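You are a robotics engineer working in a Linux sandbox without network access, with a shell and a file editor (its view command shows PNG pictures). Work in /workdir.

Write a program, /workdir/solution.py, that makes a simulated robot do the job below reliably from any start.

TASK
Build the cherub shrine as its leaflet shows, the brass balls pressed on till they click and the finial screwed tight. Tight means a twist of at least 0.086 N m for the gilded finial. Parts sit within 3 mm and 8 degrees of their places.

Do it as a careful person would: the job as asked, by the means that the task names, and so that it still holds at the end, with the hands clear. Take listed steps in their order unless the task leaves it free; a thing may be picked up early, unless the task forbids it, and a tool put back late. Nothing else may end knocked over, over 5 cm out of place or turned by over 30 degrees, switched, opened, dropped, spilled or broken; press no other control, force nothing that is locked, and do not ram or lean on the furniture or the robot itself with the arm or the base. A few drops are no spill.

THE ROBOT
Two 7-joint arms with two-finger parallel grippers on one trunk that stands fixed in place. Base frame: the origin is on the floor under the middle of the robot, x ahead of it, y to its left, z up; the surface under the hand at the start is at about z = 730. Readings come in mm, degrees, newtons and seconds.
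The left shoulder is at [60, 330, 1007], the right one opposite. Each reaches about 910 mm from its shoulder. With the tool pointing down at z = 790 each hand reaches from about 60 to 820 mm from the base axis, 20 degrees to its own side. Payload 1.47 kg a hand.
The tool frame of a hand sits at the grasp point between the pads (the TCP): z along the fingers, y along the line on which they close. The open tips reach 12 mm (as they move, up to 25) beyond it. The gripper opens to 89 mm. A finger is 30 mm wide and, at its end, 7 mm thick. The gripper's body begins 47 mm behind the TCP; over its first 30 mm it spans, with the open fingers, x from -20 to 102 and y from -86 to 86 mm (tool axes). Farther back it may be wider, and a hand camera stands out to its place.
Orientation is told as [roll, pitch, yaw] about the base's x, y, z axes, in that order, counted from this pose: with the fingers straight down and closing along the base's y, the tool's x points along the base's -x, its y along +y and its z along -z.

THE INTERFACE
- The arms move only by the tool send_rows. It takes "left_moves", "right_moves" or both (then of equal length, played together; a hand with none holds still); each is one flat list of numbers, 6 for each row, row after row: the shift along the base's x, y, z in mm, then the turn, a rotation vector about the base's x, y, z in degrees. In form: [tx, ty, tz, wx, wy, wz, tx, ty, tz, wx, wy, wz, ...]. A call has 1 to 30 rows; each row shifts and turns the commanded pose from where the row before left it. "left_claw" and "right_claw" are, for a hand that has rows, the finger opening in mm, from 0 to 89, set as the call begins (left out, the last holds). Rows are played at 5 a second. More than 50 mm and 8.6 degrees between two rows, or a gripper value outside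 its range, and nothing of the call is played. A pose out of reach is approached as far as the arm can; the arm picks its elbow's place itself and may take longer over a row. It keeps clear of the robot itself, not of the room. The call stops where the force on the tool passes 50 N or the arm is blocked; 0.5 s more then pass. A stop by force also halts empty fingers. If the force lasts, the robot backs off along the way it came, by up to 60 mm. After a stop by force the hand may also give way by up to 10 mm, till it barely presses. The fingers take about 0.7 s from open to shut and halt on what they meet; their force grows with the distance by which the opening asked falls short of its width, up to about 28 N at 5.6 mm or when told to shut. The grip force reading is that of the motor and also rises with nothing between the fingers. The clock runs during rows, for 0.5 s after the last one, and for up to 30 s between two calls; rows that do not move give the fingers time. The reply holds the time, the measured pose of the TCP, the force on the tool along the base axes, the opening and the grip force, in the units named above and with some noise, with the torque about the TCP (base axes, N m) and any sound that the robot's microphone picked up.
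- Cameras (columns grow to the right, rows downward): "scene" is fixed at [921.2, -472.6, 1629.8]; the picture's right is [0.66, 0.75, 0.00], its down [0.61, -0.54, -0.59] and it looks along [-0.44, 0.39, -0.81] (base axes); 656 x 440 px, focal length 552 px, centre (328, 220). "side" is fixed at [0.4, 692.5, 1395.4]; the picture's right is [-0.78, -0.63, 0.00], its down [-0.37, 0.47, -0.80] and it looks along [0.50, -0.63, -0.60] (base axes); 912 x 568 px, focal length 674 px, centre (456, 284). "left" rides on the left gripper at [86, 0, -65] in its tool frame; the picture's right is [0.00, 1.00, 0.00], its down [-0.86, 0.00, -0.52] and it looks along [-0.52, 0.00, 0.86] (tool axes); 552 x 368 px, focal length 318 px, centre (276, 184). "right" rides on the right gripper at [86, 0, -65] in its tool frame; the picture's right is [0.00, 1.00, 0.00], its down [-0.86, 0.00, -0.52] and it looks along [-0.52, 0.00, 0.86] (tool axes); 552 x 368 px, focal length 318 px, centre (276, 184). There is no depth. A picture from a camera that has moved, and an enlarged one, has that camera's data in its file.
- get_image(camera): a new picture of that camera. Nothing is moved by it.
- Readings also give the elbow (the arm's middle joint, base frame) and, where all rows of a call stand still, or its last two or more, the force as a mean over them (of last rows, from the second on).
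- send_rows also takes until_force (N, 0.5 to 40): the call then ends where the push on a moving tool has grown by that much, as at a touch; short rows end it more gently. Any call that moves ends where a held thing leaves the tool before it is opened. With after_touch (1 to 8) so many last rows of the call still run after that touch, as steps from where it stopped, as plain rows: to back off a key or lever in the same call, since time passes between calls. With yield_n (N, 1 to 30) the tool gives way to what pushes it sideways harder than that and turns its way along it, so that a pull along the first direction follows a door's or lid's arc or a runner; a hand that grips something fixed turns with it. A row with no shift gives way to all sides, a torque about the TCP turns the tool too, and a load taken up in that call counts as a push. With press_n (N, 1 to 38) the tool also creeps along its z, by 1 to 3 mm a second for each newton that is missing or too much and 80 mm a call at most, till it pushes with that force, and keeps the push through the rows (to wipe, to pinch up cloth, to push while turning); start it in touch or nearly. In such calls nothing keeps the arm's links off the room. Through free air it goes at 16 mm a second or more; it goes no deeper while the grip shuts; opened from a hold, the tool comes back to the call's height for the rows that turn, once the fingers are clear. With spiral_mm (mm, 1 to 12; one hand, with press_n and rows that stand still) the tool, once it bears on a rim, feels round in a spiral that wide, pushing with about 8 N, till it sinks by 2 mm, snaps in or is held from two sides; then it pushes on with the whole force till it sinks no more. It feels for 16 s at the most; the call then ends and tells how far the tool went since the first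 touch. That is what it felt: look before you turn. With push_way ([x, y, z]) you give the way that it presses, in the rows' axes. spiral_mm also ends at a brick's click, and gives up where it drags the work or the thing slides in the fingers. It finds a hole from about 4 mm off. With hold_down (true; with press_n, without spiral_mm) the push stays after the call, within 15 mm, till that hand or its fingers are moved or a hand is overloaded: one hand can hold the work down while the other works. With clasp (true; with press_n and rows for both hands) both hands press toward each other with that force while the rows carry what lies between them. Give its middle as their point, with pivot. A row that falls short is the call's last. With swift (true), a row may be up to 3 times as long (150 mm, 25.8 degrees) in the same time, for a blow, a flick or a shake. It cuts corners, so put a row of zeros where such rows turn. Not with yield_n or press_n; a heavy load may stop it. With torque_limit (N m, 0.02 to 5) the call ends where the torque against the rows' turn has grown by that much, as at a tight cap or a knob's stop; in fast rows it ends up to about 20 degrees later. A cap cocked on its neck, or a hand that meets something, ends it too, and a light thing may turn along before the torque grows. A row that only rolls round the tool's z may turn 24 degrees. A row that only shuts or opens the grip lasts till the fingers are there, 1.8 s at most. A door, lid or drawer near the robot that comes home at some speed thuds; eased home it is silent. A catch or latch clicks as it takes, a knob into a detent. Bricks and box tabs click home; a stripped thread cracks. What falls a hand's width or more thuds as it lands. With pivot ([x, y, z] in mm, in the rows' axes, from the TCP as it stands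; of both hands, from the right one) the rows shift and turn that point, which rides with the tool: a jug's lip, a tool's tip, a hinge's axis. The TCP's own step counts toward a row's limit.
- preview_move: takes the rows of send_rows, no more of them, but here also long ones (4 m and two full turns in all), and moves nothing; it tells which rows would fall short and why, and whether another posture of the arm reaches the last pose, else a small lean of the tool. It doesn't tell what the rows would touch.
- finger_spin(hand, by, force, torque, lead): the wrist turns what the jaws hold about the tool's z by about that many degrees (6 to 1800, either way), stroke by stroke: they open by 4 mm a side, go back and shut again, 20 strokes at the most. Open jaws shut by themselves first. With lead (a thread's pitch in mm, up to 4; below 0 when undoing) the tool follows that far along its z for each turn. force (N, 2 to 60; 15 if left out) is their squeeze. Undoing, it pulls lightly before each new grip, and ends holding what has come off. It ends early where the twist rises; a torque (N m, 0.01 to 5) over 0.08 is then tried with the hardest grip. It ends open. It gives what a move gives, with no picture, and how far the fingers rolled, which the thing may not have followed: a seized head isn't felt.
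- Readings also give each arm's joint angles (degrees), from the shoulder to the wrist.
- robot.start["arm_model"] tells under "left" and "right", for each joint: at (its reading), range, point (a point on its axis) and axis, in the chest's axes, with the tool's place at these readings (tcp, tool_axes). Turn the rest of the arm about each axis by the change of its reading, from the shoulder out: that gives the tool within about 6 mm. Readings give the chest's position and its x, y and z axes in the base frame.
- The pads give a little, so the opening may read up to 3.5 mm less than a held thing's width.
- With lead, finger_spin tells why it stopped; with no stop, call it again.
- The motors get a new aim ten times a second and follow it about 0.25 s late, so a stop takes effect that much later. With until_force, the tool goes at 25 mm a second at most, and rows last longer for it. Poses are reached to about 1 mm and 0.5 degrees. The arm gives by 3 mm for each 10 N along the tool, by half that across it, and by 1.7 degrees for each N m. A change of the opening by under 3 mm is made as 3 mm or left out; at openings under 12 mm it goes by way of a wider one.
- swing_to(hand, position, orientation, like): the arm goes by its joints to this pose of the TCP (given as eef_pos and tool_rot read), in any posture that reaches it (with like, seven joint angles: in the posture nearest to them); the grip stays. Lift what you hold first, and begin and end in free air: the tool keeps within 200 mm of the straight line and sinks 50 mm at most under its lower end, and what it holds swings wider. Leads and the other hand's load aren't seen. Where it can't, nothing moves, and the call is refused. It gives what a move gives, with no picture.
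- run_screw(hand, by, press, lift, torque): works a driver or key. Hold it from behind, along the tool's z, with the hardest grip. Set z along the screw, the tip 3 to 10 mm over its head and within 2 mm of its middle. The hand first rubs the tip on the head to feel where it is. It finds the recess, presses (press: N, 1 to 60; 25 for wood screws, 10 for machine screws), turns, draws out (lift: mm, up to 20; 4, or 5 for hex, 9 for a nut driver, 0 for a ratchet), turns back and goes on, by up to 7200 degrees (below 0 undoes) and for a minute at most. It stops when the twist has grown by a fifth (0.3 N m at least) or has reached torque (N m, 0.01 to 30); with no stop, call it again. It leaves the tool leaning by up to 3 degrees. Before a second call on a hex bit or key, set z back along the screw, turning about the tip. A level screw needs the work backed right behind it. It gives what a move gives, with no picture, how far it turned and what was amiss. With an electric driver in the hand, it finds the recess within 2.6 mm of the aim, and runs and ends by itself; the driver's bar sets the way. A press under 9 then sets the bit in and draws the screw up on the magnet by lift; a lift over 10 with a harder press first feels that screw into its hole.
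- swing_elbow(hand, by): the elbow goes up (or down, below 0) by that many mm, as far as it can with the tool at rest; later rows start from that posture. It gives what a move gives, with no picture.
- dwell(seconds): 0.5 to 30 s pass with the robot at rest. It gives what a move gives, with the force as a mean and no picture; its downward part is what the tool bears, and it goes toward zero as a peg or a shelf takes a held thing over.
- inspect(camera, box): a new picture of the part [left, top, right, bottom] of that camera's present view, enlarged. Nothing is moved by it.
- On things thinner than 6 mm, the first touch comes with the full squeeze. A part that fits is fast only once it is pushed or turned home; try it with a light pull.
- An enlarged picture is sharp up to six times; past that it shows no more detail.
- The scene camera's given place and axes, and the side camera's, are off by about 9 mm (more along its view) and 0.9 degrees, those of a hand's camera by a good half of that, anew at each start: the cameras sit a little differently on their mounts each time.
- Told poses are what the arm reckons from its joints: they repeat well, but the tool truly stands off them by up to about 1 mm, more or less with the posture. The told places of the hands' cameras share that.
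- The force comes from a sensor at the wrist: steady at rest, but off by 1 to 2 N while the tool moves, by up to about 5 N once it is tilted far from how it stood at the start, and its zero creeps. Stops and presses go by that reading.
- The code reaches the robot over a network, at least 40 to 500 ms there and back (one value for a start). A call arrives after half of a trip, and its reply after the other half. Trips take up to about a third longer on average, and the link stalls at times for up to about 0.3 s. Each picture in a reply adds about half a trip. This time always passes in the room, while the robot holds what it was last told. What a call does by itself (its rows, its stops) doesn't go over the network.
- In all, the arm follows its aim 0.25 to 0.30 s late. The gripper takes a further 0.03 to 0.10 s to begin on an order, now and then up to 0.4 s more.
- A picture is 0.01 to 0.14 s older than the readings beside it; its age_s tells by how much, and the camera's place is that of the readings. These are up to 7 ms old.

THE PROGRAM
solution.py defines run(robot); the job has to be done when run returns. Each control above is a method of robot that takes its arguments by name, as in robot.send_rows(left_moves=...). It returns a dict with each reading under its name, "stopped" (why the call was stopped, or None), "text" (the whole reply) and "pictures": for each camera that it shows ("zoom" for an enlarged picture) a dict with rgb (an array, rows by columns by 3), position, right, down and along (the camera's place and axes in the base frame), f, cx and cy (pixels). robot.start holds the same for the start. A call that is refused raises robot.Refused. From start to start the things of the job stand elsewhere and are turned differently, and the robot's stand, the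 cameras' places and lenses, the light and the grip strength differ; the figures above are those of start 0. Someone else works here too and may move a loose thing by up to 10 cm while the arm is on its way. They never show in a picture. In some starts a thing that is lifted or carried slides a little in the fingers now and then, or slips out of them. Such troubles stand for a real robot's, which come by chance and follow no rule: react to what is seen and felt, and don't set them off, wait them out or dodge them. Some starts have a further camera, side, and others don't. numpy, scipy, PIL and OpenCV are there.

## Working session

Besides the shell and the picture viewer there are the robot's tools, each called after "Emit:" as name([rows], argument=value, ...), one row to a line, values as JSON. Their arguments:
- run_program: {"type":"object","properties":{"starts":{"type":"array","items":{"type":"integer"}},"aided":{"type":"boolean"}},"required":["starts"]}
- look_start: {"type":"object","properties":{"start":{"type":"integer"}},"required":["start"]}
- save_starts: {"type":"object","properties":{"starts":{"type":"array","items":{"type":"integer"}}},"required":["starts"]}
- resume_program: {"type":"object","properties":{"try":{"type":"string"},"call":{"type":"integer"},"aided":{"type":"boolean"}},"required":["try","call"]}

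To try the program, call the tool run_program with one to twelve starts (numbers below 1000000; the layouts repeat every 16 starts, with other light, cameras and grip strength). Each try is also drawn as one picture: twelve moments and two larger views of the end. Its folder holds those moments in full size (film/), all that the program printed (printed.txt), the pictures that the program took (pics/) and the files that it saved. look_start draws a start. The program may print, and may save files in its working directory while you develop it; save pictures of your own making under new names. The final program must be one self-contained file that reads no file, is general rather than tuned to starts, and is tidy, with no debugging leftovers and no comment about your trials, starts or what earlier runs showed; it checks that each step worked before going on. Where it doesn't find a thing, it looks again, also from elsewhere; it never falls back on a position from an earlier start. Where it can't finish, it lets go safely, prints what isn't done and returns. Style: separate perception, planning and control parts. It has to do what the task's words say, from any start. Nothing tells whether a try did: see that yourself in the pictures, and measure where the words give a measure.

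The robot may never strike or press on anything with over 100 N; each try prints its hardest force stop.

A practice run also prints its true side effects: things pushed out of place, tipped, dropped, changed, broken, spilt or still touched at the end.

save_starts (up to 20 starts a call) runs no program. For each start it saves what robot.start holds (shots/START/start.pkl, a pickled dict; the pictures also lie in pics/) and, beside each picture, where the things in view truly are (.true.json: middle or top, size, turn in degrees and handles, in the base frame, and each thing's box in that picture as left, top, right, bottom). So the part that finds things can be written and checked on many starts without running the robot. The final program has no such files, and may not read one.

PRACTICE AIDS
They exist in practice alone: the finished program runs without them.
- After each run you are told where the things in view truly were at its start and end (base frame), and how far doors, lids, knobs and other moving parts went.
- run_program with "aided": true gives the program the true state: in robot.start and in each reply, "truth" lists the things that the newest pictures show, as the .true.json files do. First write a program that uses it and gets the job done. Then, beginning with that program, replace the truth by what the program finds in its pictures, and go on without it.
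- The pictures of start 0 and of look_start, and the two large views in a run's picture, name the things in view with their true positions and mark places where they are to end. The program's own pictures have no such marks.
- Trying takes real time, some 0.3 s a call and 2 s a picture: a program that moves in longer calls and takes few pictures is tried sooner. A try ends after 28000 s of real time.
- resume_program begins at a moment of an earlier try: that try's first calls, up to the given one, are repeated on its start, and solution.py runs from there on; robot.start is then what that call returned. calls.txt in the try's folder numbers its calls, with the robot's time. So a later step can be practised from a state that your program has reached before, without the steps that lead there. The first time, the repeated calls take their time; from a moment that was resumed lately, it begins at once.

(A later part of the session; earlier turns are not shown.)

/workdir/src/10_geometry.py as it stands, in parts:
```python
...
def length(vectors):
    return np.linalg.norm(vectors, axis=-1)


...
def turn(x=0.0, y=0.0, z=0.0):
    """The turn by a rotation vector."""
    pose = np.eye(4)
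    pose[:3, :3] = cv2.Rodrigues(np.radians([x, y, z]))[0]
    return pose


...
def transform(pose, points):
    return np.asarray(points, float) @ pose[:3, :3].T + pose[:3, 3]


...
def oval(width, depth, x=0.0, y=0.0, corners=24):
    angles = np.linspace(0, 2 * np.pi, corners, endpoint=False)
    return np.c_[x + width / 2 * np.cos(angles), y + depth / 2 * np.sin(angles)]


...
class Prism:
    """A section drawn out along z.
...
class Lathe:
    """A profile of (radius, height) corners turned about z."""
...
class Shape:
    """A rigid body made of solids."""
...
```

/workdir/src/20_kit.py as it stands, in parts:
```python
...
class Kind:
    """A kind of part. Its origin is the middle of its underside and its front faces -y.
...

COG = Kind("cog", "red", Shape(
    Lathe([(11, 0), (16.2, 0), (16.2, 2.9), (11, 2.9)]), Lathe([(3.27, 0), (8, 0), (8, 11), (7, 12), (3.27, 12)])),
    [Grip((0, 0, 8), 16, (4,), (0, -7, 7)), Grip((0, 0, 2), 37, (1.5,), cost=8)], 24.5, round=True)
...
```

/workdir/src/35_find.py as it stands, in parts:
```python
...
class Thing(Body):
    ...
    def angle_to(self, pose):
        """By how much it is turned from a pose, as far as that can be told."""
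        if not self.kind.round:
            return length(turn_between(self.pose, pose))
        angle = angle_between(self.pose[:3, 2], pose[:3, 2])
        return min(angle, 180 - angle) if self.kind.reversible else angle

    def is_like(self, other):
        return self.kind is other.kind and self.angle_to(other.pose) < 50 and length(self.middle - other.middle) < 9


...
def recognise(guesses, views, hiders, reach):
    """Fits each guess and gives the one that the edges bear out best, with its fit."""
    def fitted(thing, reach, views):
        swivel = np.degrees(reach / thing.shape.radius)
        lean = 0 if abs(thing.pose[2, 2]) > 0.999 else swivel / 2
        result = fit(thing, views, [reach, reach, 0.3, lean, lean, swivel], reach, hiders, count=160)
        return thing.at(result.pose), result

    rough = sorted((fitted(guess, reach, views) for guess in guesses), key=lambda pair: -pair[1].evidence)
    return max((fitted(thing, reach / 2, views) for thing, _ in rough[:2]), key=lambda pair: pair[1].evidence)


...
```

View /tmp/s.png

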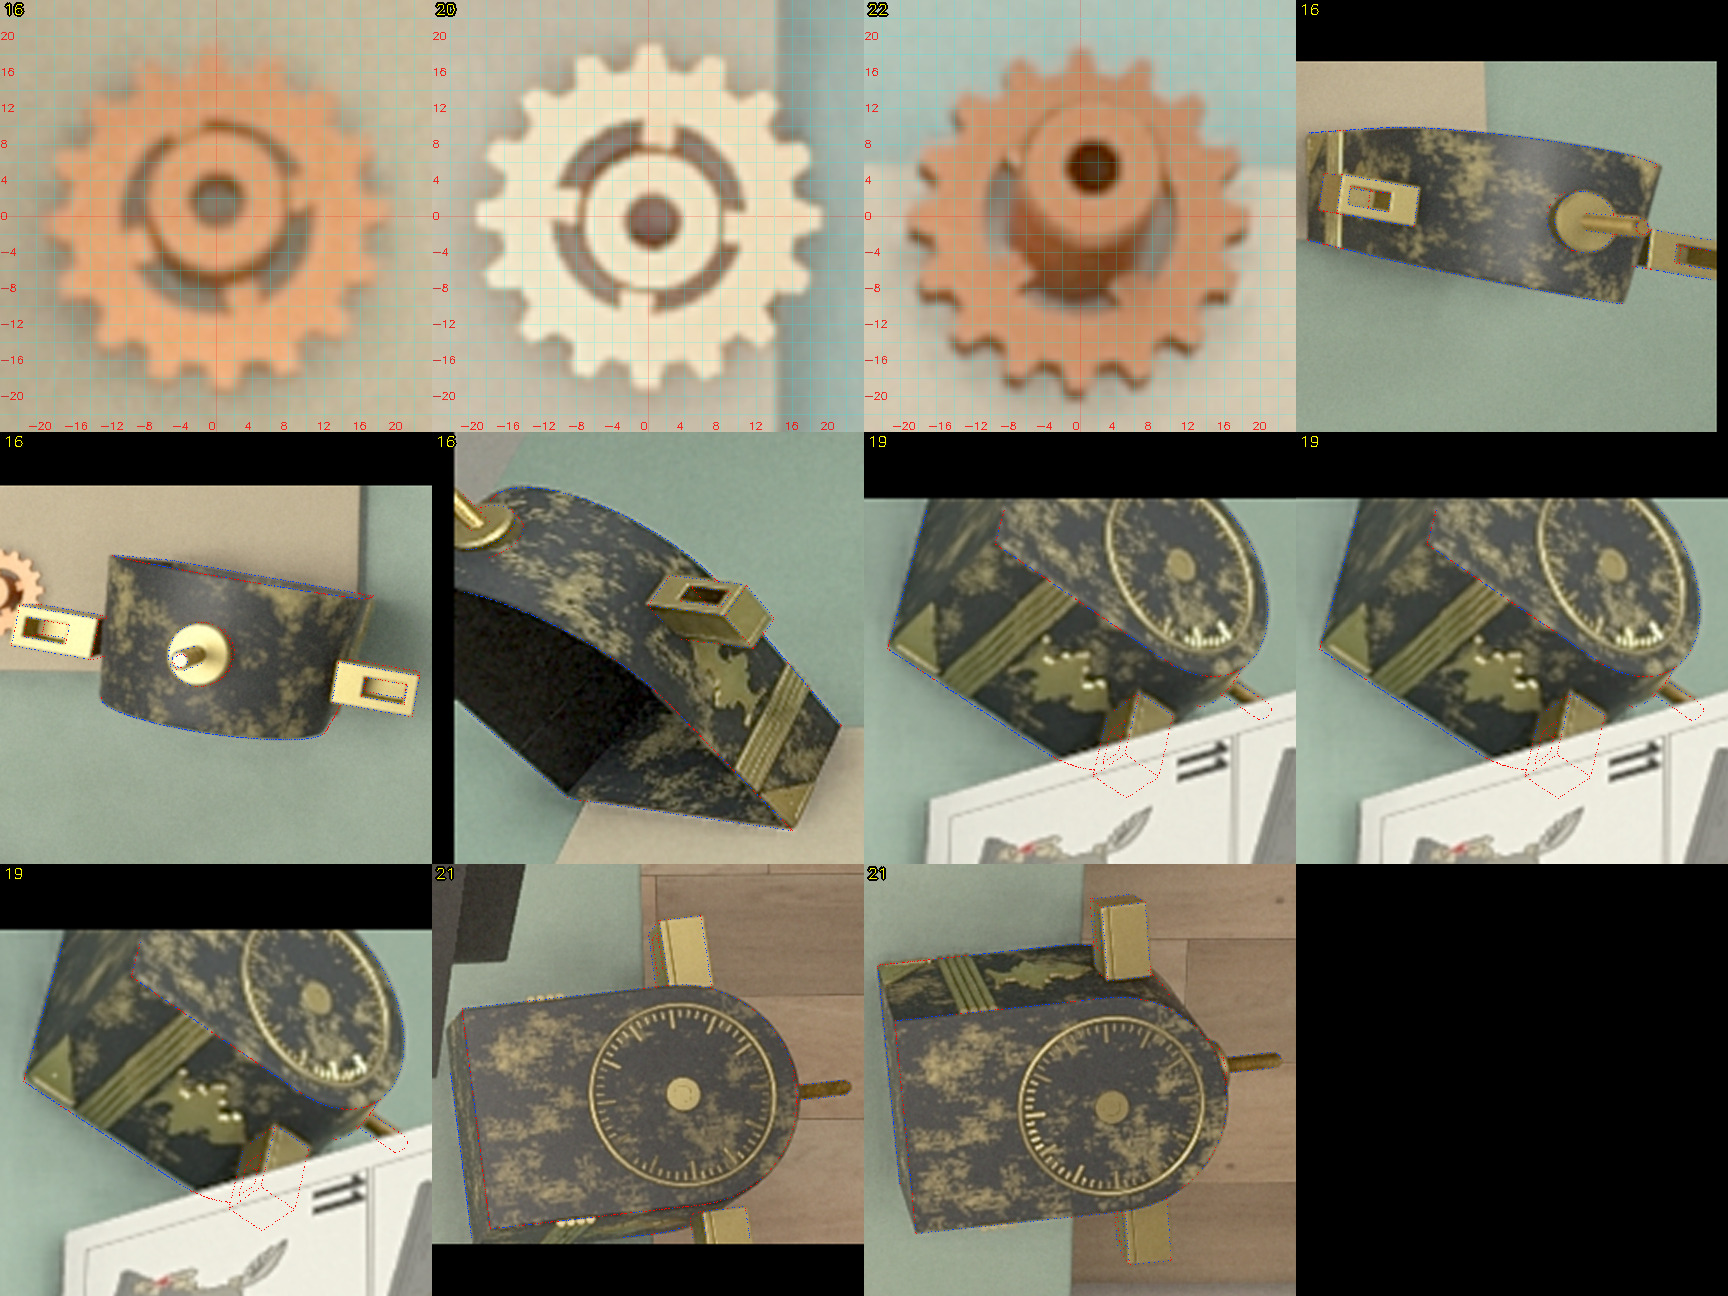

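```bash
cd /workdir; python3 - <<'E'
p='src/20_kit.py'; s=open(p).read()
s=s.replace('''COG = Kind("cog", "red", Shape(
    Lathe([(11, 0), (16.2, 0), (16.2, 2.9), (11, 2.9)]), Lathe(''','''_TEETH = [transform(turn(z=22.5 * tooth), (*corner, 0))[:2]
          for tooth in range(16) for corner in ((16.1, -2.1), (19, -1), (19, 1), (16.1, 2.1))]
COG = Kind("cog", "red", Shape(
    Prism(_TEETH, 0, 2.9, [oval(22, 22)]), Lathe(''')
open(p,'w').write(s)
p='src/35_find.py'; s=open(p).read()
s=s.replace('''        return self.kind is other.kind and self.angle_to(other.pose) < 50 and length(self.middle - other.middle) < 9
''','''        swing = np.radians(self.angle_to(other.pose)) * self.shape.radius
        return self.kind is other.kind and max(swing, length(self.middle - other.middle)) < 10
''')
s=s.replace("fitted(guess, reach, views) for guess in guesses)","fitted(guess, reach, views[:3]) for guess in guesses)").replace("fitted(thing, reach / 2, views) for thing, _ in rough[:2]","fitted(thing, 0.7 * reach, views) for thing, _ in rough[:3]")
open(p,'w').write(s)
E
cd dev; (S="16 17 18 19 20 21 22 23 24 25 26 27 28 29 30 31" python3 t_find.py)
```

```text
== 16 1.4 8.2 6.9 {}
   0 cog  [618. 160. 748.] up 1.0 top 0.65 sup 0.34 n1 ('halo cog', array([-0.1, -0.5,  0.2]))
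   1 finial  [336.  57. 755.] up -0.1 top 0.61 sup 0.41 n27 
   2 leg  [288. 326. 740.] up -0.0 top 0.55 sup 0.42 n18 ('turned leg', array([ 1. , -0.5,  0.4]))
== 17 1.0 4.7 6.9 {}
   3 finial  [524. 175. 755.] up 0.0 top 0.61 sup 0.43 n28 
   4 cog  [632. 160. 748.] up 1.0 top 0.59 sup 0.37 n1 ('halo cog', array([-0.4, -0.5,  0.3]))
== 18 1.0 13.9 7.1 {}
   5 cherub panel  [ 568. -430.  807.] up 1.0 top 0.00 sup 0.34 n1 
   6 medallion  [ 496. -425.  763.] up 1.0 top 0.00 sup 0.12 n1 
   7 wing  [ 494. -309.  774.] up 1.0 top 0.00 sup 0.14 n1 
   8 wing  [ 566. -317.  775.] up 1.0 top 0.00 sup 0.09 n1 
   9 candle  [ 341. -101.  768.] up 1.0 top 0.74 sup 0.42 n1 ('little candle', array([-0.1, -0. ,  2.4]))
   10 leg  [430. 247. 745.] up 1.0 top 0.62 sup 0.41 n28 ('turned leg', array([  0.9,   0.1, -11.6]))
   11 cog  [354. 244. 748.] up 1.0 top 0.43 sup 0.37 n2 ('halo cog', array([0.5, 0.1, 0.1]))
   MISSED cherub panel [567.0, -400.0, 807.0] [('cherub panel', 0.0, 0.34)]
   MISSED resin wing [560.0, -272.0, 775.0] [('candle', 0.39, 0.12), ('candle', 0.29, 0.2)]
   MISSED resin wing [490.0, -272.0, 775.0] [('wing', 0.0, 0.14), ('candle', 0.35, 0.14), ('candle', 0.26, 0.14)]
   MISSED oval medallion [490.0, -390.0, 764.0] [('medallion', 0.0, 0.12)]
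== 19 0.9 13.4 9.8 {'leg': 1, 'cup': -1, 'candle': 6}
   12 cherub panel  [ 667. -249.  808.] up 1.0 top 0.00 sup 0.42 n1 ('cherub panel', array([0.1, 1.5, 1.4]))
   13 medallion  [ 590. -239.  764.] up 1.0 top 0.00 sup 0.35 n1 ('oval medallion', array([0.4, 0.5, 0.1]))
   14 timer case  [814. 346. 756.] up -0.0 top 0.47 sup 0.43 n87 ('gilded timer case', array([-1.2, -6.1,  0.7]))
   15 candle  [ 416. -198.  768.] up 1.0 top 0.69 sup 0.33 n1 ('little candle', array([-0.3,  2. ,  2.4]))
   16 cog  [375. 282. 748.] up 1.0 top 0.55 sup 0.37 n2 ('halo cog', array([-1. ,  1.2,  0. ]))
   17 leg  [346. 111. 741.] up -0.1 top 0.55 sup 0.45 n20 ('turned leg', array([-0.1,  0.8,  0.6]))
   18 leg  [ 481. -219.  757.] up 1.0 top 0.53 sup 0.51 n33 ('candle cup', array([-0.5,  1.1,  4. ]))
   19 candle  [ 632. -240.  749.] up -0.0 top 0.40 sup 0.30 n4 
   20 candle  [ 819. -244.  737.] up -0.0 top 0.39 sup 0.39 n8 
   21 candle  [ 812. -263.  737.] up -0.0 top 0.33 sup 0.29 n1 
   22 candle  [ 857. -250.  737.] up 0.1 top 0.32 sup 0.37 n2 
   23 candle  [ 900. -261.  737.] up 0.0 top 0.29 sup 0.39 n3 
   24 candle  [ 940. -274.  737.] up -0.0 top 0.28 sup 0.40 n3 
   25 candle  [691. -84. 749.] up 0.0 top 0.26 sup 0.32 n1 
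   MISSED little candle [647.0, -354.0, 737.0] [('candle', 0.62, 0.09), ('candle', 0.55, 0.38), ('candle', 0.3, 0.08)]
== 20 0.9 7.4 6.5 {}
   26 candle  [ 510. -193.  768.] up 1.0 top 0.64 sup 0.52 n1 ('little candle', array([0.1, 1.8, 2.4]))
   27 candle  [ 630. -205.  768.] up 1.0 top 0.59 sup 0.45 n1 ('little candle', array([0.2, 1.3, 2.3]))
   28 cog  [790.  90. 748.] up 1.0 top 0.54 sup 0.36 n1 ('halo cog', array([-0.2,  0.3,  0.5]))
== 21 1.0 8.4 6.8 {}
   29 candle  [556. -82. 769.] up 1.0 top 0.83 sup 0.51 n1 ('little candle', array([-1.8,  0.2,  2.7]))
   30 cog  [376. 177. 748.] up 1.0 top 0.48 sup 0.29 n1 ('halo cog', array([-1.4, -0.1,  0. ]))
== 22 0.9 7.5 6.0 {'leg': -1, 'cup': 1}
   31 cog  [477. 315. 748.] up 1.0 top 0.67 sup 0.34 n1 ('halo cog', array([0.7, 0.3, 0. ]))
   32 finial  [345. 158. 755.] up -0.0 top 0.61 sup 0.43 n26 
   33 cup  [347. 239. 754.] up 1.0 top 0.52 sup 0.37 n26 ('turned leg', array([-0.2,  0.2, -3.3]))
== 23 0.9 11.8 6.2 {'ball': 1, 'finial': -1}
   34 ball  [242. -11. 740.] up -0.2 top 0.67 sup 0.26 n20 
   35 cog  [590. -22. 748.] up 1.0 top 0.60 sup 0.37 n1 ('halo cog', array([-0.2,  0.2,  0. ]))
== 24 0.9 11.4 5.5 {}
   36 cog  [508. 236. 748.] up 1.0 top 0.67 sup 0.31 n1 ('halo cog', array([-0.4, -0.2,  0.3]))
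   37 finial  [277. 236. 755.] up 0.0 top 0.62 sup 0.44 n25 
   38 cup  [ 336. -301.  741.] up 0.1 top 0.60 sup 0.40 n21 ('candle cup', array([-0.7,  0. , -0.1]))
== 25 0.9 13.2 6.4 {'timer case': 1, 'ball': 1, 'finial': -1}
   39 timer case  [ 226. -140.  755.] up 0.0 top 0.35 sup 0.29 n49 
   40 ball  [240. 161. 739.] up 0.3 top 0.57 sup 0.34 n27 
   41 cog  [532. 322. 748.] up 1.0 top 0.56 sup 0.41 n1 ('halo cog', array([-0.3,  0. ,  0.1]))
== 26 1.0 8.7 6.9 {'ball': 1}
   42 candle  [377. -95. 769.] up 1.0 top 0.72 sup 0.52 n1 ('little candle', array([-0.7,  2. ,  2.7]))
   43 cog  [590. 161. 748.] up 1.0 top 0.58 sup 0.39 n1 ('halo cog', array([-0.5,  1.2,  0.3]))
   44 ball  [ 633. -376.  751.] up -0.0 top 0.28 sup 0.25 n3 
== 27 1.0 18.2 5.9 {'timer case': 1}
   45 timer case  [ 225. -129.  755.] up 0.0 top 0.35 sup 0.28 n40 
   46 cog  [563. 260. 748.] up 1.0 top 0.65 sup 0.38 n1 ('halo cog', array([0.5, 0. , 0.1]))
   47 leg  [239. 390. 740.] up -0.0 top 0.64 sup 0.42 n13 ('turned leg', array([0.1, 0.7, 0.4]))
== 28 0.9 10.3 7.0 {'candle': 1}
   48 finial  [471. 204. 755.] up 0.0 top 0.72 sup 0.45 n12 
   49 cog  [602. 266. 748.] up 1.0 top 0.67 sup 0.37 n1 ('halo cog', array([-0.7,  0.9,  0.4]))
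   50 candle  [ 605. -274.  748.] up 0.1 top 0.25 sup 0.27 n1 
== 29 1.0 6.4 7.3 {}
   51 candle  [369.  24. 769.] up 1.0 top 0.67 sup 0.40 n1 ('little candle', array([-0.4,  0.6,  2.8]))
   52 candle  [ 506. -310.  769.] up 1.0 top 0.64 sup 0.62 n1 ('little candle', array([-0.3,  1.5,  2.6]))
   53 leg  [299. 238. 741.] up -0.0 top 0.62 sup 0.40 n28 ('turned leg', array([ 0.4,  0.6, -0.3]))
   54 cup  [ 629. -347.  741.] up 0.0 top 0.57 sup 0.43 n28 ('candle cup', array([ 0.7,  0.7, -0.2]))
   55 cog  [634. 167. 748.] up 1.0 top 0.56 sup 0.36 n1 ('halo cog', array([0.4, 0.4, 0.5]))
== 30 1.1 7.0 6.0 {}
   56 candle  [ 531. -179.  768.] up 1.0 top 0.71 sup 0.38 n1 ('little candle', array([-0.5,  0.1,  2.3]))
   57 finial  [ 327. -161.  755.] up 0.0 top 0.63 sup 0.38 n25 
   58 cog  [611. 145. 748.] up 1.0 top 0.59 sup 0.33 n1 ('halo cog', array([-0.5,  0.2,  0.1]))
== 31 0.9 7.5 7.3 {'plinth': 1}
   59 plinth  [384. -61. 765.] up 1.0 top 0.28 sup 0.31 n5 
   60 cog  [639. 111. 748.] up 1.0 top 0.59 sup 0.42 n1 ('halo cog', array([-0.8,  1.2,  0.2]))
```

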